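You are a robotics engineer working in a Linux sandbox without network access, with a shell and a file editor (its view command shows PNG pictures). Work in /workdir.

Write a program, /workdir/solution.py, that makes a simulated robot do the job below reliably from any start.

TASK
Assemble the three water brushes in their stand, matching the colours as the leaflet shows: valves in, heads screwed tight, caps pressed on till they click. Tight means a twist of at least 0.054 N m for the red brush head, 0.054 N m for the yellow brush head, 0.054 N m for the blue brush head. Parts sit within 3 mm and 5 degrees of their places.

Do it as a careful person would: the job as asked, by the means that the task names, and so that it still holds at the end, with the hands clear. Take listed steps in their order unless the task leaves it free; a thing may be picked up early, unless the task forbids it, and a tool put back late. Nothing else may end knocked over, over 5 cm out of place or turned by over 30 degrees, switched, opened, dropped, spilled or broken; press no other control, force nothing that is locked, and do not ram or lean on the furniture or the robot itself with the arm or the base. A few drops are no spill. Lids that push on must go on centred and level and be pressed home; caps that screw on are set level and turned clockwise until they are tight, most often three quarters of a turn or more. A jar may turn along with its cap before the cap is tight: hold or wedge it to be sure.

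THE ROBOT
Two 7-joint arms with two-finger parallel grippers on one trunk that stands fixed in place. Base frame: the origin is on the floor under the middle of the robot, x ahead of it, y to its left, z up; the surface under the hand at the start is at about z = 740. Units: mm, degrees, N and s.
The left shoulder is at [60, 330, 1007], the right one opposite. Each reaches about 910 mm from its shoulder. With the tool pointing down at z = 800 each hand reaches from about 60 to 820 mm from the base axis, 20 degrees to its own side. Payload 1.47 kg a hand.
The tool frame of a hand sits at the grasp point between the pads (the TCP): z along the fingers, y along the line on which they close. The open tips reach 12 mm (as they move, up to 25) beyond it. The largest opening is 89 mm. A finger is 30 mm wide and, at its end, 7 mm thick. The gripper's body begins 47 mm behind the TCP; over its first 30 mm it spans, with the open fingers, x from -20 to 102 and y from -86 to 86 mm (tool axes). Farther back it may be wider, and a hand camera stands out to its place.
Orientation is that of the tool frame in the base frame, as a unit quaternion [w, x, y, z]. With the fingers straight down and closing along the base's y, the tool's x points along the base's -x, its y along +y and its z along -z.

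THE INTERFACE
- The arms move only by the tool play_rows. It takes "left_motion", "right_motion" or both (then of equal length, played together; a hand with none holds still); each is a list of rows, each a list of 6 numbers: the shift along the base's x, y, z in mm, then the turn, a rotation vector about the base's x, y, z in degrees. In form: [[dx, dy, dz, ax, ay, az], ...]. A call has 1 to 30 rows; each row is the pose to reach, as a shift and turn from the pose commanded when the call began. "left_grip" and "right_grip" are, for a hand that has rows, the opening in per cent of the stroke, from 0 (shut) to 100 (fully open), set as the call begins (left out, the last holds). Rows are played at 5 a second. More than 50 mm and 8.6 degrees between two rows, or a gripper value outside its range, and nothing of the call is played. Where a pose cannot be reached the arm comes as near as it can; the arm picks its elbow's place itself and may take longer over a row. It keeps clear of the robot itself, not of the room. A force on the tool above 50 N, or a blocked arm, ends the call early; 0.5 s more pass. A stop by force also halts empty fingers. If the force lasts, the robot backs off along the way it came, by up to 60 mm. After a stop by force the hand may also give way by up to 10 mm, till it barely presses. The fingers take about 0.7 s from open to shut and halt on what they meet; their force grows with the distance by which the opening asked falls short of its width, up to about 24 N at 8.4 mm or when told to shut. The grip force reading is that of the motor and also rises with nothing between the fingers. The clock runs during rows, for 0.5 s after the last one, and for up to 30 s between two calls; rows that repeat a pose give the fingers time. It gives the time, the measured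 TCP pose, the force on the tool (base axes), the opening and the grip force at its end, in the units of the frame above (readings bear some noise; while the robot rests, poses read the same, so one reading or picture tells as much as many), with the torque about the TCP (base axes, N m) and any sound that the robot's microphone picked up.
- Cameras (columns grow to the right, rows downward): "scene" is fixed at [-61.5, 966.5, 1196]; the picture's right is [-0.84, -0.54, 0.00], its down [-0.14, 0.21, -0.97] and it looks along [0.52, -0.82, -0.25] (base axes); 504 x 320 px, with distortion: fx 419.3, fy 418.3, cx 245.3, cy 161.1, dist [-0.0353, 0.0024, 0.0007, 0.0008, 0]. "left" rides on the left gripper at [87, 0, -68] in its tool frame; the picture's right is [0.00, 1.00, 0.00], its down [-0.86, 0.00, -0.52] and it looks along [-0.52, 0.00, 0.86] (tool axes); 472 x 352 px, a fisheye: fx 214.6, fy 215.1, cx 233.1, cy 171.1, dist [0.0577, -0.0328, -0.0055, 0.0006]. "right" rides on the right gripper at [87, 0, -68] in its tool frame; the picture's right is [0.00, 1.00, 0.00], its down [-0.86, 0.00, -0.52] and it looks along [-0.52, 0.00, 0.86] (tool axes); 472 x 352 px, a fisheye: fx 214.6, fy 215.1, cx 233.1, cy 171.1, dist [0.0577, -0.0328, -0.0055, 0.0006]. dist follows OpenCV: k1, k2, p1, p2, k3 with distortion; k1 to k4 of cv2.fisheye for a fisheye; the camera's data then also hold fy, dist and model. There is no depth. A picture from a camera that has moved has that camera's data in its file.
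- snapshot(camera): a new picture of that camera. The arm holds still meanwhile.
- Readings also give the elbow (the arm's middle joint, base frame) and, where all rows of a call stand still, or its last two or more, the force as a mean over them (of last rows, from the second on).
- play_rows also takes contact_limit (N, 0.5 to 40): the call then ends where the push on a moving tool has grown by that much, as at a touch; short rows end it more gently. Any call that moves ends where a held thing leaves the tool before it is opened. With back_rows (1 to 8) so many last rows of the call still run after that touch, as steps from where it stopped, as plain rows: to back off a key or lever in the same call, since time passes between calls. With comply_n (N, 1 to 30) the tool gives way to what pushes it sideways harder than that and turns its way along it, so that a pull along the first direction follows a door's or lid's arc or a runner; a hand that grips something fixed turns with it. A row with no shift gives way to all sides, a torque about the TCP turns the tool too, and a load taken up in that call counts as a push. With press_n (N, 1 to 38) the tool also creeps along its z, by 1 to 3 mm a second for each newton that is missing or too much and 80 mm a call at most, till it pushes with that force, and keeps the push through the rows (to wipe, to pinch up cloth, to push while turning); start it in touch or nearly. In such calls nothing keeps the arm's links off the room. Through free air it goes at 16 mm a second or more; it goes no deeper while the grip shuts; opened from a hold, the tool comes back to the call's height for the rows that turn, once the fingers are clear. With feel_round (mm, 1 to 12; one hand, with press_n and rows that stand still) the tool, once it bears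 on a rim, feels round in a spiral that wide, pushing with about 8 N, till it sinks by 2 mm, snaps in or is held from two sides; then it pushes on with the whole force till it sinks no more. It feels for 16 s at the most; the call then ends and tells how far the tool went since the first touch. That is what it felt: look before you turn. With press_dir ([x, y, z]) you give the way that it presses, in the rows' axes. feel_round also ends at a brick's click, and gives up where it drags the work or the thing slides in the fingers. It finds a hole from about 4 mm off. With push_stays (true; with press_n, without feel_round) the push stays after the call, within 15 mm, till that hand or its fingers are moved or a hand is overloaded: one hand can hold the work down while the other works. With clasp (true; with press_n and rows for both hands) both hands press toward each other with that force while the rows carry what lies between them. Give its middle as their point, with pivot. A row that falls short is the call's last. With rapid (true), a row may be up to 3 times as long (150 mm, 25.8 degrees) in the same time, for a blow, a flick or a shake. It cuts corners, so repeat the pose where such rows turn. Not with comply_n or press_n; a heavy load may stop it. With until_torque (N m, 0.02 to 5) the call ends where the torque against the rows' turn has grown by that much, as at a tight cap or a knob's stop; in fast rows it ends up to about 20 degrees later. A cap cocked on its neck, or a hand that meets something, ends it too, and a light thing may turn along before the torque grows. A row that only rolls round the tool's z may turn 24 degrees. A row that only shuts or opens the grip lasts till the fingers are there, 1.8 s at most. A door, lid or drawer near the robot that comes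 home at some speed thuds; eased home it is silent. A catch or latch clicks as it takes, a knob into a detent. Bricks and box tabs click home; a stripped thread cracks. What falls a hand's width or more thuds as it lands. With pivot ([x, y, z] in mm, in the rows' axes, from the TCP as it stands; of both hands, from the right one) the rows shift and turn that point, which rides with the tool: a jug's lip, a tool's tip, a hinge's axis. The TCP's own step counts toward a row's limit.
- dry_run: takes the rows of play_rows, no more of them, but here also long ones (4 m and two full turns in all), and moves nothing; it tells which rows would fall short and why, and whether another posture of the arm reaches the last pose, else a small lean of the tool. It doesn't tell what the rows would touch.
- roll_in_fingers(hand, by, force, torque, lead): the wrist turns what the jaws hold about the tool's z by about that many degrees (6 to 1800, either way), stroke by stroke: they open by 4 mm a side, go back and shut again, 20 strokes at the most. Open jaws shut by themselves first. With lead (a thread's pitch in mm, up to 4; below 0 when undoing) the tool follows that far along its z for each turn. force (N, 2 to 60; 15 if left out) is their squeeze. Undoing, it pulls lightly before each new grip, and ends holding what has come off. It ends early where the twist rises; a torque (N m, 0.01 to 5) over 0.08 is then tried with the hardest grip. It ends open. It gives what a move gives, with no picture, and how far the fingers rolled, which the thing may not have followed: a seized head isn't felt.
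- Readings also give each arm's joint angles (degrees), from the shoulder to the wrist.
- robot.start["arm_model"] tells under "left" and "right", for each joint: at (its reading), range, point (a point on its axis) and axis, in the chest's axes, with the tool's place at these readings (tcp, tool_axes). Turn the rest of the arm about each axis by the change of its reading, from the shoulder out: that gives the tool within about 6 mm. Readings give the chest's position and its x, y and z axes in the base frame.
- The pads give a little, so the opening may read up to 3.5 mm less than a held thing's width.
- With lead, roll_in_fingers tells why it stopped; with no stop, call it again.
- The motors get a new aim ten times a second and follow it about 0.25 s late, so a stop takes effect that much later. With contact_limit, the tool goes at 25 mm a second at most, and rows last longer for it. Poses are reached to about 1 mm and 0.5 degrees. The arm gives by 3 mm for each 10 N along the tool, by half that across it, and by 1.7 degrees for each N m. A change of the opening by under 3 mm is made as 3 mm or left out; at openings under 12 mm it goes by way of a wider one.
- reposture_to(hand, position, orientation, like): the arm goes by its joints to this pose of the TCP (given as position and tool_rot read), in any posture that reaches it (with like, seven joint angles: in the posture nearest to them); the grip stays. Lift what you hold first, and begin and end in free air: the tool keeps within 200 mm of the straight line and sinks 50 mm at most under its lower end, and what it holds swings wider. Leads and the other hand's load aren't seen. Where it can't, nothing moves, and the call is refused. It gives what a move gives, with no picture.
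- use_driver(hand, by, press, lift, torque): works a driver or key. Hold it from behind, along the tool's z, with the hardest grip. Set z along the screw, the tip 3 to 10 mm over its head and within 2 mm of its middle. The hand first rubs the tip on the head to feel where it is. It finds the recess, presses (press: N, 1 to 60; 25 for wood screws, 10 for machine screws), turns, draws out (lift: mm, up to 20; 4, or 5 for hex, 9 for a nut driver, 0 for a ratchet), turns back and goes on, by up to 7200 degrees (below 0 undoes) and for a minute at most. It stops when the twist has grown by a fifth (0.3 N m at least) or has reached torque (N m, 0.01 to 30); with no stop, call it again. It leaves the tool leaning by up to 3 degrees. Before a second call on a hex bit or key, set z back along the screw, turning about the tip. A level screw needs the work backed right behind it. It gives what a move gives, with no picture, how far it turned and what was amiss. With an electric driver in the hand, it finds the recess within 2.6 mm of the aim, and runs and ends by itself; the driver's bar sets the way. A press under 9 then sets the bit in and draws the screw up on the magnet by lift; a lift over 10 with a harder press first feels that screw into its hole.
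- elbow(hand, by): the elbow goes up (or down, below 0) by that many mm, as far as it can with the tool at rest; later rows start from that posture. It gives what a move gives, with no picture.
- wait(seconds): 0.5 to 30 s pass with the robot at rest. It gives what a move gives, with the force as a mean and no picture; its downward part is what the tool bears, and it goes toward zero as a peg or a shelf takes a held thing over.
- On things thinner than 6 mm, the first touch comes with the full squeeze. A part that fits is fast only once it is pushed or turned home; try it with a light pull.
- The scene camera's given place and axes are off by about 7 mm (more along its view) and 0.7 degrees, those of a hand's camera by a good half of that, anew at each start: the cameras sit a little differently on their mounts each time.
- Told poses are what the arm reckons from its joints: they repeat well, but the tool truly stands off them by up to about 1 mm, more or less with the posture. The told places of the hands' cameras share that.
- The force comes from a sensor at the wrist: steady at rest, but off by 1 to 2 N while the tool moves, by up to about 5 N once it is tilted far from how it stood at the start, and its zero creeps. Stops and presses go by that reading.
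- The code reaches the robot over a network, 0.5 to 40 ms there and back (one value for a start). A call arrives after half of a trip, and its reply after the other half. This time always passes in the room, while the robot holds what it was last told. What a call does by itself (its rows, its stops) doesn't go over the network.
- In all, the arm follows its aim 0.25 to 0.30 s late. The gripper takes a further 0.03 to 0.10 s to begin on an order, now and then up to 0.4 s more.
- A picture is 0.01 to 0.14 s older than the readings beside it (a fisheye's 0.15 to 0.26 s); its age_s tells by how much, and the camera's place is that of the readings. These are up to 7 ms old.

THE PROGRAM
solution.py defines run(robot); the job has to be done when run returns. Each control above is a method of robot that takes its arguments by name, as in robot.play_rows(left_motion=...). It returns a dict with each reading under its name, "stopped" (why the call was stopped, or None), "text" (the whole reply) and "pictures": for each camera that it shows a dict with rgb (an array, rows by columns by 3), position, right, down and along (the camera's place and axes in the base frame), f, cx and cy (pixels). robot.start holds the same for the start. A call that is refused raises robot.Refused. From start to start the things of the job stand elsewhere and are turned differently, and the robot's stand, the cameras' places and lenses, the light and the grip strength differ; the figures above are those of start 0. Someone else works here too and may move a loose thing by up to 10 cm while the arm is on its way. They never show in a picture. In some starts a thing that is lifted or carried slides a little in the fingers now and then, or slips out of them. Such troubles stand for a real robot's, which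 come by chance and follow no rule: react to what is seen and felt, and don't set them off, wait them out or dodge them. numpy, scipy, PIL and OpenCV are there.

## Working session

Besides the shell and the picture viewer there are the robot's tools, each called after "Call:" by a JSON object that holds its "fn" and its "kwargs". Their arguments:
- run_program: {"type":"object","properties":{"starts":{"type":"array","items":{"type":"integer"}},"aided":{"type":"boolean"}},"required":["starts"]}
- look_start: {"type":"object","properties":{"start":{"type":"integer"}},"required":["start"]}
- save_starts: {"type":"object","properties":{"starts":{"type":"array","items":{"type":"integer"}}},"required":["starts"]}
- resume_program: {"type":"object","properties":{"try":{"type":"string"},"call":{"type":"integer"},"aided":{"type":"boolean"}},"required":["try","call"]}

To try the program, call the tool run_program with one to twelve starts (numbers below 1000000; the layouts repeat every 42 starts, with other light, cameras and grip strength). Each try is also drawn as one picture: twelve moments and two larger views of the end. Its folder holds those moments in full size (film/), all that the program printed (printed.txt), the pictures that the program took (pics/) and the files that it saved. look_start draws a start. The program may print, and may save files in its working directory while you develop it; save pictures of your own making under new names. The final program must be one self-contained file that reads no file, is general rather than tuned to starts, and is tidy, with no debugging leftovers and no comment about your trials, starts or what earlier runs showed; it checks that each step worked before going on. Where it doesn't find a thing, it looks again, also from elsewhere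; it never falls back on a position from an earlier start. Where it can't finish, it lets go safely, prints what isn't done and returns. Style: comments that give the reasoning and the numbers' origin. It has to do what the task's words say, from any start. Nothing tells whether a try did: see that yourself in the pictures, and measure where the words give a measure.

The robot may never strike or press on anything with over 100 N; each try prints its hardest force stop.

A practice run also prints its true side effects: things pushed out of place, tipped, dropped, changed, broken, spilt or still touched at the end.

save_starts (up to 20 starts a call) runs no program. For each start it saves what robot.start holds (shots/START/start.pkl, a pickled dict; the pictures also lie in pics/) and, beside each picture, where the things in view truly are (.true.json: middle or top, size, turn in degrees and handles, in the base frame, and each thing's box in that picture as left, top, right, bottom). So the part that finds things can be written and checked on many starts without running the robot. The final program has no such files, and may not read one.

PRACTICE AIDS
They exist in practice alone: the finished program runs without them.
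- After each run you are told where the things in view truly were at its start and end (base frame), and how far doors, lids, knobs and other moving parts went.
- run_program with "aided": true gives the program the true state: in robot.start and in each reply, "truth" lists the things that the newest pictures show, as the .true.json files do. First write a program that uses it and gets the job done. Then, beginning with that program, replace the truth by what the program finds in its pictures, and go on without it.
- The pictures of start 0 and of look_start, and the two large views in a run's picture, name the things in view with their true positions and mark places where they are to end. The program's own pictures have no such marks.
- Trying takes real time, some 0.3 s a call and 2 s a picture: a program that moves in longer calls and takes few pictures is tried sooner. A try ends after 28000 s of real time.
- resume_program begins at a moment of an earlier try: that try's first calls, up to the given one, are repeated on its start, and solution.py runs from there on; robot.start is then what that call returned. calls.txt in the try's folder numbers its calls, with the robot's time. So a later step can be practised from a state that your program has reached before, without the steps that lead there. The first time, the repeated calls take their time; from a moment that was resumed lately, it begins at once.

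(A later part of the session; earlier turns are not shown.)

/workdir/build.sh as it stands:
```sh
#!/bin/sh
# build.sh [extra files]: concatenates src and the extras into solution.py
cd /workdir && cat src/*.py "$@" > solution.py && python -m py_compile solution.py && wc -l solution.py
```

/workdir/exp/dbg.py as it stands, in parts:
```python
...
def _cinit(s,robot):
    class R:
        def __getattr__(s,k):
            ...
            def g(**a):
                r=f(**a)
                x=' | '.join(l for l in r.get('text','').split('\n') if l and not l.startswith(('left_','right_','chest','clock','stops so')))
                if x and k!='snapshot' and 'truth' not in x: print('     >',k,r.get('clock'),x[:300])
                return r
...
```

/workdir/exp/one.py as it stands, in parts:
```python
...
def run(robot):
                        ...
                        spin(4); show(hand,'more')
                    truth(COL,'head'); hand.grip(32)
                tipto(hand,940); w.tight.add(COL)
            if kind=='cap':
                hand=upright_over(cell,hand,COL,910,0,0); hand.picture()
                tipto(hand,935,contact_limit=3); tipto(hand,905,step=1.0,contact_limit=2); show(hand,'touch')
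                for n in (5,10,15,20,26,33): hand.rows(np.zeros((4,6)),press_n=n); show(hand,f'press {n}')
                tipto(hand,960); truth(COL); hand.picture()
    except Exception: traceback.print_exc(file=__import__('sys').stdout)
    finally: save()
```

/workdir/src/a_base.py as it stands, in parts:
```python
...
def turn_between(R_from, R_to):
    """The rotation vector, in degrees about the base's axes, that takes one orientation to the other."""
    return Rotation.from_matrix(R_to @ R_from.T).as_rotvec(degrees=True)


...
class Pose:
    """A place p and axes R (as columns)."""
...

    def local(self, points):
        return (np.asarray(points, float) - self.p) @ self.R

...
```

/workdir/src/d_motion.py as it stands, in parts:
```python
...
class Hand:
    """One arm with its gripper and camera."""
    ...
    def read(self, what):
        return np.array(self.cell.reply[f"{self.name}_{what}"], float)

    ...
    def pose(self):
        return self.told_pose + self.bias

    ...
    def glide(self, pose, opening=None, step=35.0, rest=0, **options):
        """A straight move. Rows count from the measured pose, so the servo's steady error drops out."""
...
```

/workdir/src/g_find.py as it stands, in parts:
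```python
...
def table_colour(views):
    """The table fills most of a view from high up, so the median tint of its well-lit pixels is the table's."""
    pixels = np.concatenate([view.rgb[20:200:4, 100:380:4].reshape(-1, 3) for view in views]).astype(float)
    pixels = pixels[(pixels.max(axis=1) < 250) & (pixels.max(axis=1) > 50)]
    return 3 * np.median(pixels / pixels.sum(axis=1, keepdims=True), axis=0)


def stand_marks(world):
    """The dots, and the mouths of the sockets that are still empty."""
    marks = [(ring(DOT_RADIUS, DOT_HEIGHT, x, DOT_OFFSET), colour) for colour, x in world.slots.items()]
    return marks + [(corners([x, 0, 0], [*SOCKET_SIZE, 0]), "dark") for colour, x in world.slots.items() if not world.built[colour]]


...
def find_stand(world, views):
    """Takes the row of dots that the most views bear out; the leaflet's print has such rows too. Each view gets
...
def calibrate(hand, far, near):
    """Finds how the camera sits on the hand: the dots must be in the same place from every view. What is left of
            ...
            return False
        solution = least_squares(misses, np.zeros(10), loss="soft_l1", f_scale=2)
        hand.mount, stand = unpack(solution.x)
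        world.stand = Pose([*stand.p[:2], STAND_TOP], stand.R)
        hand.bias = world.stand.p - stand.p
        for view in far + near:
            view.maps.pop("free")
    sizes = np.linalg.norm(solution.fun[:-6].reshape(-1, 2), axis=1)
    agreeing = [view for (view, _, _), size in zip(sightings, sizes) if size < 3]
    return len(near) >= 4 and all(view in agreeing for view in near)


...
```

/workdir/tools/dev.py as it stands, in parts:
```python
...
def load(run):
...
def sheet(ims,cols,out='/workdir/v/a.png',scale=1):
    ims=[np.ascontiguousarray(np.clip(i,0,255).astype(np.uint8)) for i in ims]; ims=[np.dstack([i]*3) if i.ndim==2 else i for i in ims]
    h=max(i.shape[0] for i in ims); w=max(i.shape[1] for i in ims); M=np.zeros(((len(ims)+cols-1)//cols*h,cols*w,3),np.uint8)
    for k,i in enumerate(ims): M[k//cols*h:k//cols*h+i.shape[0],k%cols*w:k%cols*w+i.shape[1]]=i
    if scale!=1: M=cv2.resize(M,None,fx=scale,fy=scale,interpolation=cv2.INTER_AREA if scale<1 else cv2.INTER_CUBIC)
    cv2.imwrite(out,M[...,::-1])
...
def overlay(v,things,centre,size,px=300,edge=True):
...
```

Call:
{"fn": "run_program", "kwargs": {"starts": [0,2,3,7], "aided": true}}

```text
start 0: the program ran to its end; ended at 166 s after 106 calls; force stops 0; side effects: pen blue barrel is still touched; picture: runs/017_start0/film.png
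truly, at the start (base frame, mm): water brush stand middle [542.0, -48.0, 758.0], turned 104.0 degrees; red water brush barrel middle [566.0, 134.0, 768.0], turned -97.0 degrees; yellow water brush barrel middle [581.0, 257.0, 768.0], turned -97.0 degrees; flow valve middle [705.0, 276.0, 760.0], turned -31.0 degrees; blue water brush barrel middle [573.0, 195.0, 768.0], turned -97.0 degrees; flow valve middle [599.0, 286.0, 760.0], turned 6.0 degrees; red brush head middle [792.0, -296.0, 750.0], turned 172.0 degrees; red brush cap middle [767.0, -206.0, 750.0], turned 8.0 degrees; yellow brush head middle [622.0, -375.0, 759.0], turned -170.0 degrees; yellow brush cap middle [757.0, -360.0, 750.0], turned 3.0 degrees; blue brush head middle [540.0, -208.0, 758.0], turned -10.0 degrees; blue brush cap middle [636.0, -252.0, 759.0], turned 88.0 degrees; water brush parts board middle [635.0, -280.0, 748.0], turned -90.0 degrees; water brush parts board middle [602.0, 192.0, 751.0], turned -97.0 degrees
truly, at the end (base frame, mm): water brush stand middle [542.0, -48.0, 758.0], turned 104.0 degrees; red water brush barrel middle [566.0, 134.0, 768.0], turned -97.0 degrees; flow valve middle [674.0, 92.0, 760.0], turned -151.0 degrees; yellow water brush barrel middle [581.0, 257.0, 768.0], turned -97.0 degrees; flow valve middle [705.0, 276.0, 760.0], turned -31.0 degrees; blue water brush barrel middle [522.0, 7.0, 831.0], turned -76.0 degrees; flow valve middle [599.0, 286.0, 760.0], turned 6.0 degrees; red brush head middle [792.0, -296.0, 750.0], turned 172.0 degrees; red brush cap middle [767.0, -206.0, 750.0], turned 8.0 degrees; yellow brush head middle [622.0, -375.0, 759.0], turned -170.0 degrees; yellow brush cap middle [757.0, -360.0, 750.0], turned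 3.0 degrees; blue brush head middle [540.0, -208.0, 758.0], turned -10.0 degrees; blue brush cap middle [636.0, -252.0, 759.0], turned 88.0 degrees; water brush parts board middle [602.0, 192.0, 751.0], turned -97.0 degrees; red painting shirt middle [562.0, -587.0, 762.0], its own corners (two of the hem, then the upper outer ends) [[542.0, -629.0, 741.0], [577.0, -594.0, 762.0], [496.0, -671.0, 743.0], [637.0, -619.0, 741.0]], the middle of its top edge [484.0, -487.0, 744.0], 24% lying open; water brush parts board middle [635.0, -280.0, 748.0], turned -90.0 degrees
98, -1.71]), array([ 0.  ,  0.  , -0.22])), (array([4.43, 0.43, 6.45]), array([0.  , 0.  , 0.01]))]
     > play_rows 128.1 left joints allow a turn about the tool's z of: [190.0, -250.0]
  pic 21 examine t=131.6
  pic 22 examine t=135.8
blue barrel [572.4  196.13 768.85] [ 0.99 -0.12  0.  ]
pitch 70 side 1 tip [-3. 72.] open 29.0 merit 1.24 tilt 20
     > play_rows 137.7 left joints allow a turn about the tool's z of: [230.0, -190.0]
  pic 23 pick t=140.0
     > play_rows 142.1 left joints allow a turn about the tool's z of: [200.0, -190.0]
     > play_rows 143.0 left joints allow a turn about the tool's z of: [200.0, -190.0]
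     > play_rows 143.9 left joints allow a turn about the tool's z of: [200.0, -190.0]
     > play_rows 144.9 left joints allow a turn about the tool's z of: [200.0, -190.0]
     > play_rows 145.8 left joints allow a turn about the tool's z of: [200.0, -190.0]
     > play_rows 148.2 left joints allow a turn about the tool's z of: [200.0, -190.0]
     > play_rows 149.1 left joints allow a turn about the tool's z of: [200.0, -190.0]
     > play_rows 150.4 left joints allow a turn about the tool's z of: [200.0, -190.0]
     > play_rows 151.4 left joints allow a turn about the tool's z of: [200.0, -180.0]
    picked 151.4 [601.1  191.9  858.68] F [ 0.4  0.1 -0.8] T [0.   0.1  0.01] w 20.0 J7 7.4
  pic 24 put t=157.1
   held support 0.34 [-0.   -0.36  0.07] 0.2
   seat support 0.93 [0. 0. 0.]
     > play_rows 159.9 left joints allow a turn about the tool's z of: [320.0, -30.0]
  pic 25 put t=160.9
   held support 0.57 [-0.   -0.49  0.26] 0.2
   seat support 0.83 [0. 0. 0.]
     > play_rows 162.0 left joints allow a turn about the tool's z of: [320.0, -30.0]
     > play_rows 163.0 left joints allow a turn about the tool's z of: [320.0, -30.0]
     > play_rows 163.9 left joints allow a turn about the tool's z of: [320.0, -30.0]
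     > play_rows 164.8 left joints allow a turn about the tool's z of: [320.0, -30.0]
     > play_rows 165.8 left joints allow a turn about the tool's z of: [320.0, -30.0]
Traceback (most recent call last):
  File "solution.py", line 1675, in run
    put(hand,COL); truth(kind)
    ~~~^^^^^^^^^^
  File "solution.py", line 1581, in put
    feel_in(hand, home, kind)
    ~~~~~~~^^^^^^^^^^^^^^^^^^
  File "solution.py", line 1550, in feel_in
    touched = hand.glide(home + shift - 3 * Z, step=1.4, contact_limit=3)
                         ~~~~~~~~~~~~~^~~~~~~
TypeError: unsupported operand type(s) for -: 'Pose' and 'float'

start 2: the program ran to its end; ended at 140 s after 82 calls; force stops 0; side effects: pen yellow barrel is still touched; picture: runs/017_start2/film.png
truly, at the start (base frame, mm): water brush stand middle [587.0, 39.0, 758.0], turned 16.0 degrees; red water brush barrel middle [614.0, 166.0, 768.0], turned -88.0 degrees; flow valve middle [536.0, 218.0, 751.0], turned -56.0 degrees; yellow water brush barrel middle [610.0, 290.0, 768.0], turned -88.0 degrees; flow valve middle [728.0, 327.0, 760.0], turned 50.0 degrees; blue water brush barrel middle [612.0, 228.0, 768.0], turned -88.0 degrees; flow valve middle [609.0, 134.0, 760.0], turned -82.0 degrees; red brush head middle [652.0, -277.0, 758.0], turned 152.0 degrees; red brush cap middle [771.0, -253.0, 750.0], turned 168.0 degrees; yellow brush head middle [787.0, -328.0, 750.0], turned -50.0 degrees; yellow brush cap middle [538.0, -148.0, 759.0], turned 5.0 degrees; blue brush head middle [686.0, -364.0, 750.0], turned 146.0 degrees; blue brush cap middle [536.0, -321.0, 758.0], turned 104.0 degrees; water brush parts board middle [641.0, 229.0, 751.0], turned -88.0 degrees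; water brush parts board middle [627.0, -222.0, 748.0], turned -85.0 degrees
truly, at the end (base frame, mm): water brush stand middle [587.0, 39.0, 758.0], turned 16.0 degrees; red water brush barrel middle [614.0, 166.0, 768.0], turned -88.0 degrees; flow valve middle [536.0, 218.0, 751.0], turned -56.0 degrees; yellow water brush barrel middle [586.0, 44.0, 830.0], turned -165.0 degrees; flow valve middle [728.0, 327.0, 760.0], turned 50.0 degrees; blue water brush barrel middle [612.0, 228.0, 768.0], turned -88.0 degrees; red brush head middle [652.0, -277.0, 758.0], turned 152.0 degrees; red brush cap middle [771.0, -253.0, 750.0], turned 168.0 degrees; yellow brush head middle [787.0, -328.0, 750.0], turned -50.0 degrees; yellow brush cap middle [538.0, -148.0, 759.0], turned 5.0 degrees; blue brush head middle [686.0, -364.0, 750.0], turned 146.0 degrees; blue brush cap middle [536.0, -321.0, 758.0], turned 104.0 degrees; water brush parts board middle [641.0, 229.0, 751.0], turned -88.0 degrees; water brush leaflet middle [878.0, 30.0, 873.0], turned -89.0 degrees; red painting shirt middle [562.0, -537.0, 762.0], its own corners (two of the hem, then the upper outer ends) [[542.0, -579.0, 741.0], [577.0, -544.0, 762.0], [496.0, -621.0, 743.0], [637.0, -569.0, 741.0]], the middle of its top edge [484.0, -437.0, 744.0], 24% lying open; water brush parts board middle [627.0, -222.0, 748.0], turned -85.0 degrees
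ay([0.  , 0.  , 0.57])), (array([-0.82,  2.33,  7.72]), array([ 0.  ,  0.  , -1.13]))]
     > play_rows 98.3 left joints allow a turn about the tool's z of: [190.0, -250.0]
  pic 14 examine t=102.3
  pic 15 examine t=108.7
yellow barrel [610.12 290.38 768.98] [ 1.    0.03 -0.  ]
pitch 70 side 1 tip [-2.25 70.  ] open 29.0 merit 1.28 tilt 20
     > play_rows 110.6 left joints allow a turn about the tool's z of: [210.0, -200.0]
  pic 16 pick t=113.0
     > play_rows 115.0 left joints allow a turn about the tool's z of: [200.0, -190.0]
     > play_rows 116.0 left joints allow a turn about the tool's z of: [200.0, -190.0]
     > play_rows 117.0 left joints allow a turn about the tool's z of: [200.0, -190.0]
     > play_rows 118.0 left joints allow a turn about the tool's z of: [200.0, -190.0]
     > play_rows 118.9 left joints allow a turn about the tool's z of: [200.0, -190.0]
     > play_rows 121.5 left joints allow a turn about the tool's z of: [200.0, -190.0]
     > play_rows 122.9 left joints allow a turn about the tool's z of: [200.0, -190.0]
     > play_rows 124.2 left joints allow a turn about the tool's z of: [200.0, -190.0]
     > play_rows 125.2 left joints allow a turn about the tool's z of: [200.0, -180.0]
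    picked 125.2 [637.6  291.3  859.97] F [-0.3  0.2 -0.1] T [-0.03 -0.04  0.  ] w 19.9 J7 5.1
  pic 17 put t=131.3
   held support 0.41 [-0.01 -0.67 -0.42] 0.8
   seat support 0.99 [0. 0. 0.]
     > play_rows 134.2 left joints allow a turn about the tool's z of: [200.0, -140.0]
  pic 18 put t=135.2
   held support 0.42 [-0.01 -0.12  0.03] 0.1
   seat support 0.9 [0. 0. 0.]
     > play_rows 136.2 left joints allow a turn about the tool's z of: [200.0, -140.0]
     > play_rows 137.2 left joints allow a turn about the tool's z of: [200.0, -140.0]
     > play_rows 138.2 left joints allow a turn about the tool's z of: [200.0, -140.0]
     > play_rows 139.1 left joints allow a turn about the tool's z of: [200.0, -140.0]
     > play_rows 140.1 left joints allow a turn about the tool's z of: [200.0, -140.0]
Traceback (most recent call last):
  File "solution.py", line 1675, in run
    put(hand,COL); truth(kind)
    ~~~^^^^^^^^^^
  File "solution.py", line 1581, in put
    feel_in(hand, home, kind)
    ~~~~~~~^^^^^^^^^^^^^^^^^^
  File "solution.py", line 1550, in feel_in
    touched = hand.glide(home + shift - 3 * Z, step=1.4, contact_limit=3)
                         ~~~~~~~~~~~~~^~~~~~~
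TypeError: unsupported operand type(s) for -: 'Pose' and 'float'

start 3: the program ran to its end; ended at 141 s after 85 calls; force stops 0; side effects: pen yellow barrel is still touched; picture: runs/017_start3/film.png
truly, at the start (base frame, mm): water brush stand middle [532.0, -1.0, 758.0], turned 67.0 degrees; red water brush barrel middle [606.0, 168.0, 768.0], turned -90.0 degrees; flow valve middle [680.0, 125.0, 751.0], turned -142.0 degrees; yellow water brush barrel middle [606.0, 292.0, 768.0], turned -90.0 degrees; blue water brush barrel middle [606.0, 230.0, 768.0], turned -90.0 degrees; flow valve middle [615.0, 138.0, 760.0], turned 101.0 degrees; red brush head middle [642.0, -354.0, 750.0], turned 7.0 degrees; red brush cap middle [663.0, -300.0, 759.0], turned -148.0 degrees; yellow brush head middle [555.0, -221.0, 759.0], turned -12.0 degrees; yellow brush cap middle [670.0, -127.0, 758.0], turned -15.0 degrees; blue brush head middle [452.0, -331.0, 750.0], turned -148.0 degrees; blue brush cap middle [648.0, -216.0, 759.0], turned -74.0 degrees; water brush parts board middle [635.0, 230.0, 751.0], turned -90.0 degrees; water brush parts board middle [635.0, -230.0, 748.0], turned -90.0 degrees
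truly, at the end (base frame, mm): water brush stand middle [532.0, -1.0, 758.0], turned 67.0 degrees; red water brush barrel middle [606.0, 168.0, 768.0], turned -90.0 degrees; flow valve middle [680.0, 125.0, 751.0], turned -142.0 degrees; yellow water brush barrel middle [527.0, 1.0, 831.0], turned -113.0 degrees; flow valve middle [682.0, 344.0, 746.0], turned -180.0 degrees; blue water brush barrel middle [606.0, 230.0, 768.0], turned -90.0 degrees; flow valve middle [615.0, 138.0, 760.0], turned 101.0 degrees; red brush head middle [642.0, -354.0, 750.0], turned 7.0 degrees; red brush cap middle [663.0, -300.0, 759.0], turned -148.0 degrees; yellow brush head middle [555.0, -221.0, 759.0], turned -12.0 degrees; yellow brush cap middle [670.0, -127.0, 758.0], turned -15.0 degrees; blue brush head middle [452.0, -331.0, 750.0], turned -148.0 degrees; blue brush cap middle [648.0, -216.0, 759.0], turned -74.0 degrees; water brush parts board middle [635.0, 230.0, 751.0], turned -90.0 degrees; water brush parts board middle [635.0, -230.0, 748.0], turned -90.0 degrees; red painting shirt middle [562.0, -537.0, 762.0], its own corners (two of the hem, then the upper outer ends) [[542.0, -579.0, 741.0], [577.0, -544.0, 762.0], [496.0, -621.0, 743.0], [637.0, -569.0, 741.0]], the middle of its top edge [484.0, -437.0, 744.0], 24% lying open
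8]), array([ 0.  ,  0.  , -0.35])), (array([-0.1 , -1.64, -3.07]), array([0.  , 0.  , 0.08]))]
     > play_rows 100.6 left joints allow a turn about the tool's z of: [190.0, -250.0]
  pic 14 examine t=103.8
  pic 15 examine t=108.6
yellow barrel [605.59 292.17 767.56] [ 1. -0. -0.]
pitch 70 side 1 tip [-6. 52.] open 29.0 merit 1.20 tilt 20
     > play_rows 110.9 left joints allow a turn about the tool's z of: [210.0, -200.0]
  pic 16 pick t=113.0
     > play_rows 115.1 left joints allow a turn about the tool's z of: [200.0, -190.0]
     > play_rows 116.0 left joints allow a turn about the tool's z of: [200.0, -190.0]
     > play_rows 117.0 left joints allow a turn about the tool's z of: [200.0, -190.0]
     > play_rows 117.9 left joints allow a turn about the tool's z of: [200.0, -190.0]
     > play_rows 118.8 left joints allow a turn about the tool's z of: [200.0, -190.0]
     > play_rows 121.2 left joints allow a turn about the tool's z of: [200.0, -190.0]
     > play_rows 122.1 left joints allow a turn about the tool's z of: [200.0, -190.0]
     > play_rows 123.4 left joints allow a turn about the tool's z of: [200.0, -190.0]
     > play_rows 124.4 left joints allow a turn about the tool's z of: [200.0, -190.0]
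    picked 124.4 [615.   291.9  854.05] F [ 0.1  0.1 -1.3] T [-0.01  0.09  0.02] w 20.0 J7 4.0
  pic 17 put t=132.8
   held support 0.35 [-0.03 -0.33 -0.43] 0.7
   seat support 0.99 [0. 0. 0.]
     > play_rows 135.6 left joints allow a turn about the tool's z of: [300.0, -280.0]
  pic 18 put t=136.6
   held support 0.41 [-0.03  0.1   0.06] 0.1
   seat support 0.89 [0. 0. 0.]
     > play_rows 137.7 left joints allow a turn about the tool's z of: [300.0, -280.0]
     > play_rows 138.7 left joints allow a turn about the tool's z of: [300.0, -280.0]
     > play_rows 139.6 left joints allow a turn about the tool's z of: [300.0, -280.0]
     > play_rows 140.5 left joints allow a turn about the tool's z of: [300.0, -280.0]
     > play_rows 141.4 left joints allow a turn about the tool's z of: [300.0, -280.0]
Traceback (most recent call last):
  File "solution.py", line 1675, in run
    put(hand,COL); truth(kind)
    ~~~^^^^^^^^^^
  File "solution.py", line 1581, in put
    feel_in(hand, home, kind)
    ~~~~~~~^^^^^^^^^^^^^^^^^^
  File "solution.py", line 1550, in feel_in
    touched = hand.glide(home + shift - 3 * Z, step=1.4, contact_limit=3)
                         ~~~~~~~~~~~~~^~~~~~~
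TypeError: unsupported operand type(s) for -: 'Pose' and 'float'

start 7: the program ran to its end; ended at 140 s after 81 calls; force stops 0; side effects: pen yellow barrel is still touched; picture: runs/017_start7/film.png
truly, at the start (base frame, mm): water brush stand middle [529.0, -107.0, 758.0], turned 100.0 degrees; red water brush barrel middle [591.0, 68.0, 768.0], turned -90.0 degrees; flow valve middle [676.0, 123.0, 760.0], turned -89.0 degrees; yellow water brush barrel middle [591.0, 192.0, 768.0], turned -90.0 degrees; flow valve middle [604.0, 225.0, 760.0], turned 145.0 degrees; blue water brush barrel middle [591.0, 130.0, 768.0], turned -90.0 degrees; flow valve middle [729.0, 113.0, 751.0], turned 40.0 degrees; red brush head middle [450.0, -350.0, 750.0], turned -172.0 degrees; red brush cap middle [619.0, -426.0, 759.0], turned 77.0 degrees; yellow brush head middle [646.0, -289.0, 759.0], turned 16.0 degrees; yellow brush cap middle [645.0, -364.0, 759.0], turned -103.0 degrees; blue brush head middle [730.0, -326.0, 759.0], turned -10.0 degrees; blue brush cap middle [457.0, -239.0, 750.0], turned 177.0 degrees; water brush parts board middle [620.0, 130.0, 751.0], turned -90.0 degrees; water brush parts board middle [635.0, -330.0, 748.0], turned -90.0 degrees
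truly, at the end (base frame, mm): water brush stand middle [529.0, -107.0, 758.0], turned 100.0 degrees; red water brush barrel middle [591.0, 68.0, 768.0], turned -90.0 degrees; flow valve middle [676.0, 123.0, 760.0], turned -89.0 degrees; yellow water brush barrel middle [524.0, -107.0, 831.0], turned -80.0 degrees; flow valve middle [604.0, 225.0, 760.0], turned 145.0 degrees; blue water brush barrel middle [591.0, 130.0, 768.0], turned -90.0 degrees; flow valve middle [729.0, 113.0, 751.0], turned 40.0 degrees; red brush head middle [450.0, -350.0, 750.0], turned -172.0 degrees; red brush cap middle [619.0, -426.0, 759.0], turned 77.0 degrees; yellow brush head middle [646.0, -289.0, 759.0], turned 16.0 degrees; yellow brush cap middle [645.0, -364.0, 759.0], turned -103.0 degrees; blue brush head middle [730.0, -326.0, 759.0], turned -10.0 degrees; blue brush cap middle [457.0, -239.0, 750.0], turned 177.0 degrees; water brush parts board middle [635.0, -330.0, 748.0], turned -90.0 degrees; water brush parts board middle [620.0, 130.0, 751.0], turned -90.0 degrees; red painting shirt middle [562.0, -637.0, 762.0], its own corners (two of the hem, then the upper outer ends) [[542.0, -679.0, 741.0], [577.0, -644.0, 762.0], [496.0, -721.0, 743.0], [637.0, -669.0, 741.0]], the middle of its top edge [484.0, -537.0, 744.0], 24% lying open
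, array([ 0.  ,  0.  , -0.81])), (array([2.68, 4.96, 7.97]), array([ 0.  ,  0.  , -0.99]))]
     > play_rows 98.9 left joints allow a turn about the tool's z of: [190.0, -250.0]
  pic 14 examine t=103.5
  pic 15 examine t=108.1
yellow barrel [591.64 192.48 767.36] [ 1.    0.01 -0.  ]
pitch 70 side 1 tip [-2.25 70.  ] open 29.0 merit 1.19 tilt 20
     > play_rows 110.4 left joints allow a turn about the tool's z of: [220.0, -190.0]
  pic 16 pick t=112.7
     > play_rows 114.8 left joints allow a turn about the tool's z of: [210.0, -180.0]
     > play_rows 115.8 left joints allow a turn about the tool's z of: [210.0, -180.0]
     > play_rows 116.8 left joints allow a turn about the tool's z of: [210.0, -180.0]
     > play_rows 117.7 left joints allow a turn about the tool's z of: [210.0, -180.0]
     > play_rows 118.7 left joints allow a turn about the tool's z of: [210.0, -180.0]
     > play_rows 122.0 left joints allow a turn about the tool's z of: [210.0, -180.0]
     > play_rows 123.0 left joints allow a turn about the tool's z of: [210.0, -180.0]
     > play_rows 124.4 left joints allow a turn about the tool's z of: [210.0, -180.0]
     > play_rows 125.3 left joints allow a turn about the tool's z of: [210.0, -180.0]
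    picked 125.3 [619.8  192.6  858.29] F [-0.3  0.   0. ] T [ 0.   -0.06  0.01] w 20.0 J7 12.6
  pic 17 put t=130.7
   held support 0.26 [-0.01 -0.1  -0.41] 0.4
   seat support 0.97 [0. 0. 0.]
     > play_rows 133.5 left joints allow a turn about the tool's z of: [310.0, -30.0]
  pic 18 put t=134.6
   held support 0.25 [-0.01 -0.09 -0.04] 0.0
   seat support 0.8 [0. 0. 0.]
     > play_rows 135.7 left joints allow a turn about the tool's z of: [310.0, -30.0]
     > play_rows 136.6 left joints allow a turn about the tool's z of: [310.0, -30.0]
     > play_rows 137.6 left joints allow a turn about the tool's z of: [310.0, -30.0]
     > play_rows 138.6 left joints allow a turn about the tool's z of: [310.0, -30.0]
     > play_rows 139.5 left joints allow a turn about the tool's z of: [310.0, -30.0]
Traceback (most recent call last):
  File "solution.py", line 1675, in run
    put(hand,COL); truth(kind)
    ~~~^^^^^^^^^^
  File "solution.py", line 1581, in put
    feel_in(hand, home, kind)
    ~~~~~~~^^^^^^^^^^^^^^^^^^
  File "solution.py", line 1550, in feel_in
    touched = hand.glide(home + shift - 3 * Z, step=1.4, contact_limit=3)
                         ~~~~~~~~~~~~~^~~~~~~
TypeError: unsupported operand type(s) for -: 'Pose' and 'float'
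```

```bash
cd /workdir && python - <<'E'
p='src/a_base.py'; s=open(p).read()
s=s.replace('''    def local(self, points):''','''    def __sub__(self, shift):
        return Pose(self.p - shift, self.R)

    def local(self, points):''')
open(p,'w').write(s)
p='exp/dbg.py'; s=open(p).read()
s=s.replace("LOG=[];","import builtins\n_OUT=open('trace.txt','w')\ndef print(*a,**k): builtins.print(*a,file=_OUT,flush=True)\nLOG=[];")
s=s.replace("'stops so')))","'stops so')) and 'joints allow' not in l)")
s+='''
_S=Hand.settle
def _settle(s,pose,**k):
    e=[]
    for _ in range(4):
        e.append(s.pose.p-pose.p)
        if np.linalg.norm(e[-1])<=0.15: break
        s.glide(pose,rest=1)
    print('   settle',*e,s.pose.p-pose.p,turn_between(s.pose.R,pose.R))
Hand.settle=_settle
'''
open(p,'w').write(s)
p='exp/one.py'; s=open(p).read()
s=s.replace("traceback.print_exc(file=__import__('sys').stdout)","print(traceback.format_exc()); builtins.print(traceback.format_exc()[-150:])")
open(p,'w').write(s)
E
./build.sh exp/dbg.py exp/one.py; head -24 runs/017_start0/printed.txt | cut -c1-150
cat > exp/t9.py <<'E'
exec(open('/workdir/tools/dev.py').read())
c,V,T=load('017_start0'); w=c.world
h=c.hands['left']; own=V[:3]; h.white=table_colour(own); find_stand(w,own); print(calibrate(h,own,V[3:7]))
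sheet([overlay(v,[(stand_marks(w),w.stand)],w.stand([0,12,0]),200,350) for v in V[3:7]+V[10:14]],4)
E
python exp/t9.py
```

```text
1722 solution.py
     > play_rows 4.3 left joints allow a turn about the tool's z of: [100.0, -360.0]
  pic 0 survey t=9.2
  pic 1 survey t=12.3
  pic 2 survey t=15.1
  pic 3 calib t=22.7
  pic 4 calib t=27.8
  pic 5 calib t=32.1
  pic 6 calib t=36.4
     > play_rows 38.1 left joints allow a turn about the tool's z of: [320.0, -70.0]
  pic 7 survey t=42.9
  pic 8 survey t=46.6
  pic 9 survey t=49.5
  pic 10 calib t=53.6
  pic 11 calib t=58.7
  pic 12 calib t=63.0
  pic 13 calib t=67.3
     > play_rows 73.7 right joints allow a turn about the tool's z of: [250.0, -190.0]
  pic 14 survey t=76.3
  pic 15 survey t=79.8
  pic 16 survey t=82.6
  pic 17 calib t=87.4
  pic 18 calib t=94.2
  pic 19 calib t=98.6
  pic 20 calib t=102.7
False
```

View /workdir/v/a.png

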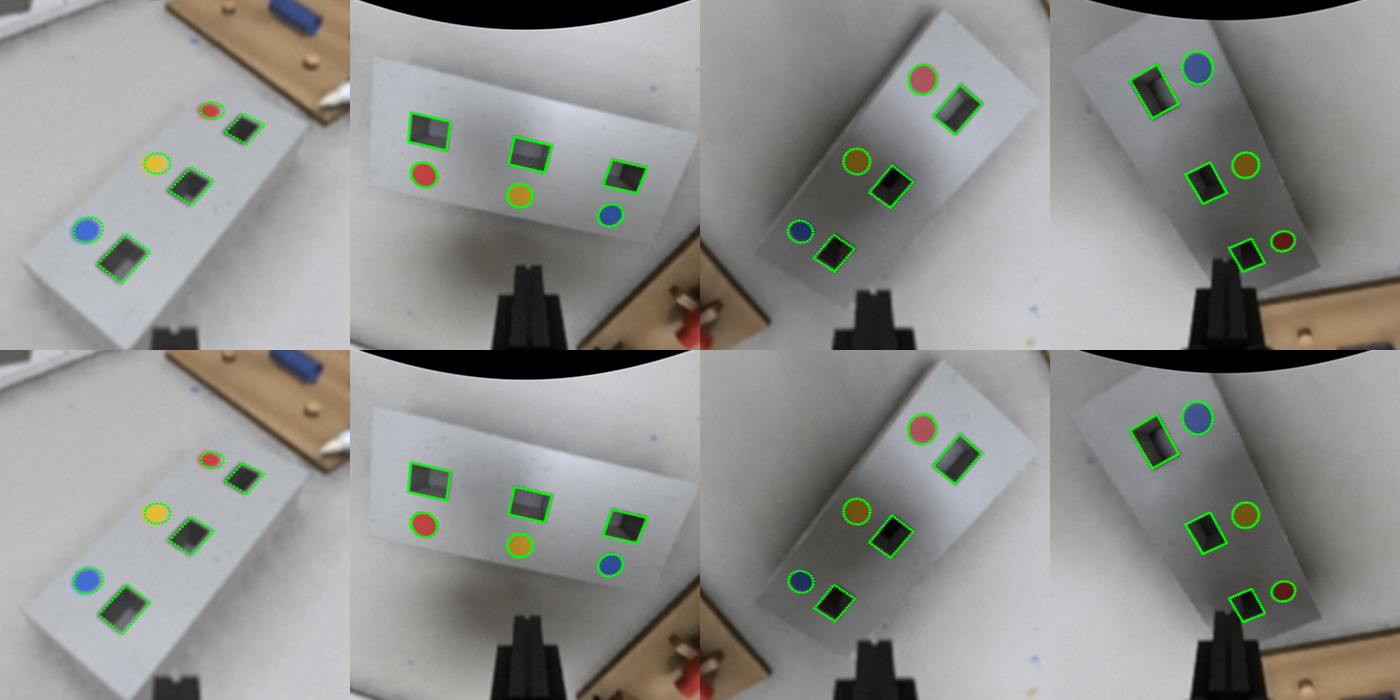

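```bash
cd /workdir && sed -i 's/if size < 3\]/if size < 6]/' src/g_find.py && ./build.sh exp/dbg.py exp/one.py
```

```text
1722 solution.py
```

Call:
{"fn": "run_program", "kwargs": {"starts": [0,3,2], "aided": true}}

```text
start 0: the program ran to its end; ended at 244 s after 173 calls; force stops 1, the hardest at 64 N; side effects: pen blue head is still touched; picture: runs/018_start0/film.png
truly, at the start (base frame, mm): water brush stand middle [542.0, -48.0, 758.0], turned 104.0 degrees; red water brush barrel middle [566.0, 134.0, 768.0], turned -97.0 degrees; yellow water brush barrel middle [581.0, 257.0, 768.0], turned -97.0 degrees; flow valve middle [705.0, 276.0, 760.0], turned -31.0 degrees; blue water brush barrel middle [573.0, 195.0, 768.0], turned -97.0 degrees; flow valve middle [599.0, 286.0, 760.0], turned 6.0 degrees; red brush head middle [792.0, -296.0, 750.0], turned 172.0 degrees; red brush cap middle [767.0, -206.0, 750.0], turned 8.0 degrees; yellow brush head middle [622.0, -375.0, 759.0], turned -170.0 degrees; yellow brush cap middle [757.0, -360.0, 750.0], turned 3.0 degrees; blue brush head middle [540.0, -208.0, 758.0], turned -10.0 degrees; blue brush cap middle [636.0, -252.0, 759.0], turned 88.0 degrees; water brush parts board middle [635.0, -280.0, 748.0], turned -90.0 degrees; water brush parts board middle [602.0, 192.0, 751.0], turned -97.0 degrees
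truly, at the end (base frame, mm): water brush stand middle [542.0, -48.0, 758.0], turned 104.0 degrees; red water brush barrel middle [566.0, 134.0, 768.0], turned -97.0 degrees; flow valve middle [674.0, 92.0, 760.0], turned -151.0 degrees; yellow water brush barrel middle [581.0, 257.0, 768.0], turned -97.0 degrees; flow valve middle [523.0, 6.0, 851.0], turned 58.0 degrees; blue water brush barrel middle [523.0, 6.0, 799.0], turned -76.0 degrees; flow valve middle [599.0, 286.0, 760.0], turned 6.0 degrees; red brush head middle [792.0, -296.0, 750.0], turned 172.0 degrees; red brush cap middle [767.0, -206.0, 750.0], turned 8.0 degrees; yellow brush head middle [622.0, -375.0, 759.0], turned -170.0 degrees; yellow brush cap middle [757.0, -360.0, 750.0], turned 3.0 degrees; blue brush head middle [482.0, -17.0, 931.0], turned -124.0 degrees; blue brush cap middle [636.0, -252.0, 759.0], turned 88.0 degrees; water brush parts board middle [602.0, 192.0, 751.0], turned -97.0 degrees; water brush parts board middle [635.0, -280.0, 748.0], turned -90.0 degrees; water brush leaflet middle [875.0, -50.0, 873.0], turned -90.0 degrees
File "solution.py", line 1531, in sight_seat
    raise StandMoved("the stand isn't where it was")
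<run_path>.StandMoved: the stand isn't where it was

start 3: the program ran to its end; ended at 284 s after 214 calls; force stops 1, the hardest at 60 N; side effects: none; picture: runs/018_start3/film.png
truly, at the start (base frame, mm): water brush stand middle [532.0, -1.0, 758.0], turned 67.0 degrees; red water brush barrel middle [606.0, 168.0, 768.0], turned -90.0 degrees; flow valve middle [680.0, 125.0, 751.0], turned -142.0 degrees; yellow water brush barrel middle [606.0, 292.0, 768.0], turned -90.0 degrees; blue water brush barrel middle [606.0, 230.0, 768.0], turned -90.0 degrees; flow valve middle [615.0, 138.0, 760.0], turned 101.0 degrees; red brush head middle [642.0, -354.0, 750.0], turned 7.0 degrees; red brush cap middle [663.0, -300.0, 759.0], turned -148.0 degrees; yellow brush head middle [555.0, -221.0, 759.0], turned -12.0 degrees; yellow brush cap middle [670.0, -127.0, 758.0], turned -15.0 degrees; blue brush head middle [452.0, -331.0, 750.0], turned -148.0 degrees; blue brush cap middle [648.0, -216.0, 759.0], turned -74.0 degrees; water brush parts board middle [635.0, 230.0, 751.0], turned -90.0 degrees; water brush parts board middle [635.0, -230.0, 748.0], turned -90.0 degrees
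truly, at the end (base frame, mm): water brush stand middle [532.0, -1.0, 758.0], turned 67.0 degrees; red water brush barrel middle [606.0, 168.0, 768.0], turned -90.0 degrees; flow valve middle [680.0, 125.0, 751.0], turned -142.0 degrees; yellow water brush barrel middle [529.0, 0.0, 799.0], turned -113.0 degrees; flow valve middle [682.0, 344.0, 746.0], turned -180.0 degrees; blue water brush barrel middle [606.0, 230.0, 768.0], turned -90.0 degrees; flow valve middle [529.0, 1.0, 851.0], turned 167.0 degrees; red brush head middle [642.0, -354.0, 750.0], turned 7.0 degrees; red brush cap middle [663.0, -300.0, 759.0], turned -148.0 degrees; yellow brush head middle [572.0, -272.0, 759.0], turned -14.0 degrees; yellow brush cap middle [670.0, -127.0, 758.0], turned -15.0 degrees; blue brush head middle [452.0, -331.0, 750.0], turned -148.0 degrees; blue brush cap middle [648.0, -216.0, 759.0], turned -74.0 degrees; water brush parts board middle [635.0, -230.0, 748.0], turned -90.0 degrees; red painting shirt middle [562.0, -537.0, 762.0], its own corners (two of the hem, then the upper outer ends) [[542.0, -579.0, 741.0], [577.0, -544.0, 762.0], [496.0, -621.0, 743.0], [637.0, -569.0, 741.0]], the middle of its top edge [484.0, -437.0, 744.0], 24% lying open; water brush leaflet middle [874.0, -45.0, 873.0], turned -89.0 degrees
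^^
  File "solution.py", line 1435, in recognise
    raise Gone(f"the {part} isn't where it was")
<run_path>.Gone: the yellow head isn't where it was

start 2: the program ran to its end; ended at 309 s after 228 calls; force stops 1, the hardest at 53 N; side effects: pen yellow head is still touched; picture: runs/018_start2/film.png
truly, at the start (base frame, mm): water brush stand middle [587.0, 39.0, 758.0], turned 16.0 degrees; red water brush barrel middle [614.0, 166.0, 768.0], turned -88.0 degrees; flow valve middle [536.0, 218.0, 751.0], turned -56.0 degrees; yellow water brush barrel middle [610.0, 290.0, 768.0], turned -88.0 degrees; flow valve middle [728.0, 327.0, 760.0], turned 50.0 degrees; blue water brush barrel middle [612.0, 228.0, 768.0], turned -88.0 degrees; flow valve middle [609.0, 134.0, 760.0], turned -82.0 degrees; red brush head middle [652.0, -277.0, 758.0], turned 152.0 degrees; red brush cap middle [771.0, -253.0, 750.0], turned 168.0 degrees; yellow brush head middle [787.0, -328.0, 750.0], turned -50.0 degrees; yellow brush cap middle [538.0, -148.0, 759.0], turned 5.0 degrees; blue brush head middle [686.0, -364.0, 750.0], turned 146.0 degrees; blue brush cap middle [536.0, -321.0, 758.0], turned 104.0 degrees; water brush parts board middle [641.0, 229.0, 751.0], turned -88.0 degrees; water brush parts board middle [627.0, -222.0, 748.0], turned -85.0 degrees
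truly, at the end (base frame, mm): water brush stand middle [587.0, 39.0, 758.0], turned 16.0 degrees; red water brush barrel middle [614.0, 166.0, 768.0], turned -88.0 degrees; flow valve middle [536.0, 218.0, 751.0], turned -56.0 degrees; yellow water brush barrel middle [585.0, 43.0, 799.0], turned -164.0 degrees; flow valve middle [728.0, 327.0, 760.0], turned 50.0 degrees; blue water brush barrel middle [612.0, 228.0, 768.0], turned -88.0 degrees; flow valve middle [585.0, 43.0, 851.0], turned 161.0 degrees; red brush head middle [652.0, -277.0, 758.0], turned 152.0 degrees; red brush cap middle [771.0, -253.0, 750.0], turned 168.0 degrees; yellow brush head middle [537.0, 31.0, 913.0], turned -96.0 degrees; yellow brush cap middle [538.0, -148.0, 759.0], turned 5.0 degrees; blue brush head middle [686.0, -364.0, 750.0], turned 146.0 degrees; blue brush cap middle [536.0, -321.0, 758.0], turned 104.0 degrees; water brush parts board middle [641.0, 229.0, 751.0], turned -88.0 degrees; water brush parts board middle [627.0, -222.0, 748.0], turned -85.0 degrees; water brush leaflet middle [878.0, 30.0, 873.0], turned -89.0 degrees
File "solution.py", line 1531, in sight_seat
    raise StandMoved("the stand isn't where it was")
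<run_path>.StandMoved: the stand isn't where it was
```

```bash
cd /workdir && tail -n +15 runs/018_start0/trace.txt | cut -c1-230 | grep -v '^  File\|^    [a-z~^]*(' | head -70; echo; grep -A40 'valve \[' runs/018_start2/trace.txt | cut -c1-230 | head -50
```

```text
[(array([-0.75, -1.18, -1.44]), array([0.  , 0.  , 0.34])), (array([4.46, 0.31, 6.63]), array([ 0.  ,  0.  , -0.03]))]
  pic 14 examine t=99.6
  pic 15 examine t=104.4
blue barrel [572.87 195.91 767.59] [ 0.99 -0.11 -0.  ]
pitch 70 side 1 tip [-3.75 54.  ] open 29.0 merit 1.21 tilt 20
  pic 16 pick t=108.1
   settle [ 0.26 -0.41  0.61] [ 0.06 -0.41  0.51] [-0.34  0.69 -0.59] [-0.04 -0.21 -0.69] [-0.14 -0.21  0.41] [-0.2   0.18 -0.38]
    picked 119.7 [583.9  194.1  856.94] F [ 0.2  0.2 -0.6] T [-0.01  0.05  0.02] w 20.0 J7 7.8
  pic 17 put t=125.9
   held support 0.46 [-0.02  0.03 -0.54] 0.7
   seat support 0.95 [0. 0. 0.]
  pic 18 put t=129.8
   held support 0.61 [-0.01  0.68 -0.11] 0.4
   seat support 0.89 [0. 0. 0.]
   settle [ 0.16  0.33 -0.06] [-0.34 -0.67  0.64] [0.06 0.63 0.44] [ 0.26 -0.17 -1.16] [-0.44 -0.37  0.24] [ 0.21 -0.32 -0.19]
     > play_rows 138.0 stopped in row 14 (left hand): the force on the tool changed by as much as was asked; the commanded pose now lies on the row's line, as far along as the tool got
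   feel [0. 0. 0.] stopped in row 14 (left hand): the force on the tool changed by as much as was asked; the commanded pose now lies on the row's line, as far along as the tool got 13.7 [ 0.8  0.6 -0.4]
    truth {'name': 'red water brush barrel', 'centre': [566.0, 134.0, 768.0], 'yaw': -97.0, 'tilt': 90, 'foot_top_z': [761.0, 776.0]}
    truth {'name': 'yellow water brush barrel', 'centre': [581.0, 257.0, 768.0], 'yaw': -97.0, 'tilt': 90, 'foot_top_z': [761.0, 776.0]}
    truth {'name': 'blue water brush barrel', 'centre': [524.0, 5.0, 799.0], 'yaw': -76.0, 'tilt': 0, 'foot_top_z': [748.0, 850.0]}
  pic 19 examine t=152.8
  pic 20 examine t=155.6
valve [705.12 276.51 762.54] [-0.  0.  1.]
pitch 0 side 1 tip [ 0. 11.] open 20.4 merit 1.13 tilt 0
  pic 21 pick t=162.1
   settle [ 0.18  0.19 -0.91] [0.18 0.09 0.29] [-0.92 -0.41  0.19] [0.28 0.09 0.39] [ 0.28  0.19 -0.71] [ 0.26  0.02 -0.1 ]
    picked 174.9 [704.6  276.6  855.84] F [ 0.4 -0.2  0.1] T [0.03 0.05 0.  ] w 12.0 J7 -124.5
  pic 22 put t=179.4
   held support 0.89 [-0.01  0.19 -0.25] 0.8
   seat support 0.74 [ 1.79 -1.21  0.  ]
  pic 23 put t=183.4
   held support 0.77 [-0.    0.22 -0.12] 0.6
   seat support 0.8 [ 1.46 -1.08  0.  ]
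   settle [-0.02 -0.02 -0.7 ] [-0.22 -0.22  0.3 ] [0.48 0.08 0.5 ] [-0.42 -0.52 -0.6 ] [ 0.18 -0.02  0.2 ] [ 0.16 -0.36  0.21]
     > play_rows 189.9 stopped in row 6 (left hand): the force on the tool changed by as much as was asked; the commanded pose now lies on the row's line, as far along as the tool got
   feel [0. 0. 0.] stopped in row 6 (left hand): the force on the tool changed by as much as was asked; the commanded pose now lies on the row's line, as far along as the tool got 10.3 [0.2 0.1 0.6]
   settle [ 0.1   0.22 -0.3 ] [ 0.    0.12 -0.6 ] [-0.6  -0.28  0.6 ] [ 0.4   0.12 -0.4 ] [0.   0.22 0.3 ] [-0.28 -0.24 -0.04]
     > play_rows 198.4 stopped in row 13 (left hand): the force on the tool changed by as much as was asked; the commanded pose now lies on the row's line, as far along as the tool got
   feel [-1.1  0.7  0. ] stopped in row 13 (left hand): the force on the tool changed by as much as was asked; the commanded pose now lies on the row's line, as far along as the tool got 0.3 [0.4 0.1 0.8]
    truth {'name': 'flow valve', 'centre': [674.0, 92.0, 760.0], 'yaw': -151.0, 'tilt': 0, 'foot_top_z': [749.0, 771.0]}
    truth {'name': 'flow valve', 'centre': [524.0, 5.0, 851.0], 'yaw': 59.0, 'tilt': 0, 'foot_top_z': [840.0, 862.0]}
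    truth {'name': 'flow valve', 'centre': [599.0, 286.0, 760.0], 'yaw': 6.0, 'tilt': 0, 'foot_top_z': [749.0, 771.0]}
  pic 24 run t=204.8
     > play_rows 206.4 stopped in row 4 (left hand): the force on the tool passed its limit at 64 N (the readings are from after the stop); the commanded pose is now the measured one
     > play_rows 207.1 stopped in row 1 (left hand): the force on the tool changed by as much as was asked; the commanded pose now lies on the row's line, as far along as the tool got
    touch 207.1 [531.     2.4  886.74] F [-0.2  0.3  1.2] T [0.01 0.03 0.01] w 0.0 J7 -5.0
    press 8 208.4 [532.1    1.8  886.34] F [-1.8  2.8  8. ] T [0.08 0.1  0.01] w 0.0 J7 -5.0
    press 15 209.8 [533.4    1.6  886.34] F [-4.2  5.6 16.1] T [ 0.11  0.25 -0.01] w 0.0 J7 -5.2
    truth {'name': 'flow valve', 'centre': [674.0, 92.0, 760.0], 'yaw': -151.0, 'tilt': 0, 'foot_top_z': [749.0, 771.0]}
    truth {'name': 'flow valve', 'centre': [523.0, 6.0, 851.0], 'yaw': 58.0, 'tilt': 0, 'foot_top_z': [840.0, 862.0]}
    truth {'name': 'flow valve', 'centre': [599.0, 286.0, 760.0], 'yaw': 6.0, 'tilt': 0, 'foot_top_z': [749.0, 771.0]}
  pic 25 examine t=218.2
  pic 26 examine t=221.7
blue head [ 536.88 -225.84  758.28] [ 0.18  0.98 -0.  ]
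pitch 70 side 1 tip [-3. 12.] open 29.0 merit 1.25 tilt 23
  pic 27 pick t=226.4
   settle [ 0.47 -0.12  0.46] [-0.23  0.28 -0.74] [-0.33  0.28  0.46] [ 0.47 -0.72  0.06] [-0.43  0.18 -0.74] [0.15 0.47 0.14]
    picked 237.8 [ 533.3  -217.6   848.27] F [-0.6  0.2  0.1] T [-0.01 -0.07  0.03] w 19.5 J7 -32.1
  pic 28 put t=243.9
   held support 0.59 [-0.02  0.38 -0.04] 0.6
   seat support 0.04 [-0.09 -0.29  0.  ]
Traceback (most recent call last):
<run_path>.StandMoved: the stand isn't where it was


valve [609.39 134.42 762.55] [-0. -0.  1.]
pitch 0 side 1 tip [ 0. 11.] open 20.4 merit 1.13 tilt 0
  pic 21 pick t=162.7
   settle [ 0.31 -0.12 -0.33] [-0.59  0.48 -0.53] [-0.19 -0.12  0.57] [ 0.91 -0.02 -0.53] [ 0.01 -0.52  0.57] [-0.08  0.24  0.16]
    picked 175.9 [609.6  134.5  855.41] F [-0.4 -0.1  0.2] T [ 0.01 -0.05  0.  ] w 12.0 J7 106.9
  pic 22 put t=180.8
   held support 1.0 [-0.01  0.28 -0.09] 0.5
   seat support 0.57 [ 1.57 -0.73  0.  ]
  pic 23 put t=184.8
   held support 0.9 [-0.01  0.14 -0.13] 0.4
   seat support 0.59 [ 0.82 -0.99  0.  ]
   settle [0.22 0.23 0.15] [ 0.32  0.13 -0.15] [ 0.22  0.13 -0.25] [ 0.12 -0.17  0.05] [-0.08  0.03 -0.15] [-0.17  0.34  0.19]
     > play_rows 191.5 stopped in row 6 (left hand): the force on the tool changed by as much as was asked; the commanded pose now lies on the row's line, as far along as the tool got
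   feel [0. 0. 0.] stopped in row 6 (left hand): the force on the tool changed by as much as was asked; the commanded pose now lies on the row's line, as far along as the tool got 10.6 [0.2 0.  0.8]
   settle [ 0.56  0.09 -0.2 ] [-0.74  0.89  0.  ] [ 0.06 -1.01 -0.3 ] [-0.44  0.29 -0.3 ] [0.46 0.59 0.6 ] [0.2  0.37 0.19]
     > play_rows 198.8 stopped in row 7 (left hand): the force on the tool changed by as much as was asked; the commanded pose now lies on the row's line, as far along as the tool got
   feel [-1.1  0.6  0. ] stopped in row 7 (left hand): the force on the tool changed by as much as was asked; the commanded pose now lies on the row's line, as far along as the tool got 10.5 [0.2 0.  0.6]
   settle [-0.11  0.47  0.3 ] [-0.01 -0.63 -0.8 ] [-0.31  0.37  0.1 ] [ 0.49 -0.53  0.1 ] [-0.31  0.37  0.2 ] [0.14 0.15 0.19]
     > play_rows 206.1 stopped in row 7 (left hand): the force on the tool changed by as much as was asked; the commanded pose now lies on the row's line, as far along as the tool got
   feel [ 1.1 -0.6  0. ] stopped in row 7 (left hand): the force on the tool changed by as much as was asked; the commanded pose now lies on the row's line, as far along as the tool got 10.4 [0.3 0.  0.9]
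   settle [ 0.16  0.06 -0.2 ] [ 0.36 -0.04 -0.1 ] [-0.84 -0.34  0.  ] [ 0.46  0.16 -0.1 ] [0.56 0.06 0.1 ] [-0.39 -0.07 -0.4 ]
     > play_rows 213.3 stopped in row 6 (left hand): the force on the tool changed by as much as was asked; the commanded pose now lies on the row's line, as far along as the tool got
   feel [-0.6 -1.1  0. ] stopped in row 6 (left hand): the force on the tool changed by as much as was asked; the commanded pose now lies on the row's line, as far along as the tool got 10.5 [ 0.2 -0.2  0.7]
   settle [-0.11 -0.1   0.1 ] [0.29 0.6  0.  ] [-0.51 -0.6   0.  ] [ 0.49 -0.1  -0.2 ] [-0.01  0.9  -0.2 ] [-0.22  0.12 -0.18]
     > play_rows 220.5 stopped in row 6 (left hand): the force on the tool changed by as much as was asked; the commanded pose now lies on the row's line, as far along as the tool got
   feel [0.6 1.1 0. ] stopped in row 6 (left hand): the force on the tool changed by as much as was asked; the commanded pose now lies on the row's line, as far along as the tool got 10.4 [0.3 0.2 0.6]
   settle [ 0.78 -0.42  0.7 ] [ 0.08  0.38 -0.4 ] [-0.82 -0.12  0.5 ] [-0.02  0.38 -0.5 ] [ 0.58 -0.72  0.5 ] [-0.25  0.01 -0.18]
     > play_rows 227.9 stopped in row 7 (left hand): the force on the tool changed by as much as was asked; the commanded pose now lies on the row's line, as far along as the tool got
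   feel [-1.3 -0.4  0. ] stopped in row 7 (left hand): the force on the tool changed by as much as was asked; the commanded pose now lies on the row's line, as far along as the tool got 10.3 [0.  0.2 1. ]
   settle [-0.33  0.48  0.1 ] [ 0.07 -1.02  0.1 ] [-0.53  0.78 -0.1 ] [ 0.07 -0.62  0.1 ] [ 0.07  0.18 -0.4 ] [-0.2  -0.24  0.19]
     > play_rows 234.8 stopped in row 5 (left hand): the force on the tool changed by as much as was asked; the commanded pose now lies on the row's line, as far along as the tool got
   feel [1.3 0.4 0. ] stopped in row 5 (left hand): the force on the tool changed by as much as was asked; the commanded pose now lies on the row's line, as far along as the tool got 10.5 [0.2 0.1 0.8]
   settle [-0.23  0.38 -0.7 ] [ 0.07 -0.82  0.7 ] [-0.13  0.18 -0.5 ] [ 0.57  0.48 -0.4 ] [-0.53 -0.12  0.9 ] [ 0.3  -0.13  0.19]
     > play_rows 242.2 stopped in row 7 (left hand): the force on the tool changed by as much as was asked; the commanded pose now lies on the row's line, as far along as the tool got
   feel [ 0.4 -1.3  0. ] stopped in row 7 (left hand): the force on the tool changed by as much as was asked; the commanded pose now lies on the row's line, as far along as the tool got 10.5 [0.1 0.  0.7]
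   settle [-0.63 -0.62 -0.1 ] [ 0.77 -0.22 -0.1 ] [0.17 0.68 0.2 ] [-0.03 -0.52 -0.1 ] [-0.63  0.68  0.  ] [-0.33  0.15 -0.29]
     > play_rows 249.4 stopped in row 6 (left hand): the force on the tool changed by as much as was asked; the commanded pose now lies on the row's line, as far along as the tool got
   feel [-0.4  1.3  0. ] stopped in row 6 (left hand): the force on the tool changed by as much as was asked; the commanded pose now lies on the row's line, as far along as the tool got 10.4 [ 0.1 -0.1  0.5]
   settle [ 0.49 -0.24 -0.8 ] [-0.11  0.66  0.3 ] [ 0.39 -0.14 -0.1 ] [-0.61 -0.54  0.2 ] [0.39 0.16 0.3 ] [-0.01 -0.41  0.08]
     > play_rows 258.2 stopped in row 13 (left hand): the force on the tool changed by as much as was asked; the commanded pose now lies on the row's line, as far along as the tool got
   feel [-2.3  1.3  0. ] stopped in row 13 (left hand): the force on the tool changed by as much as was asked; the commanded pose now lies on the row's line, as far along as the tool got 0.6 [0.1 0.2 0.8]
```

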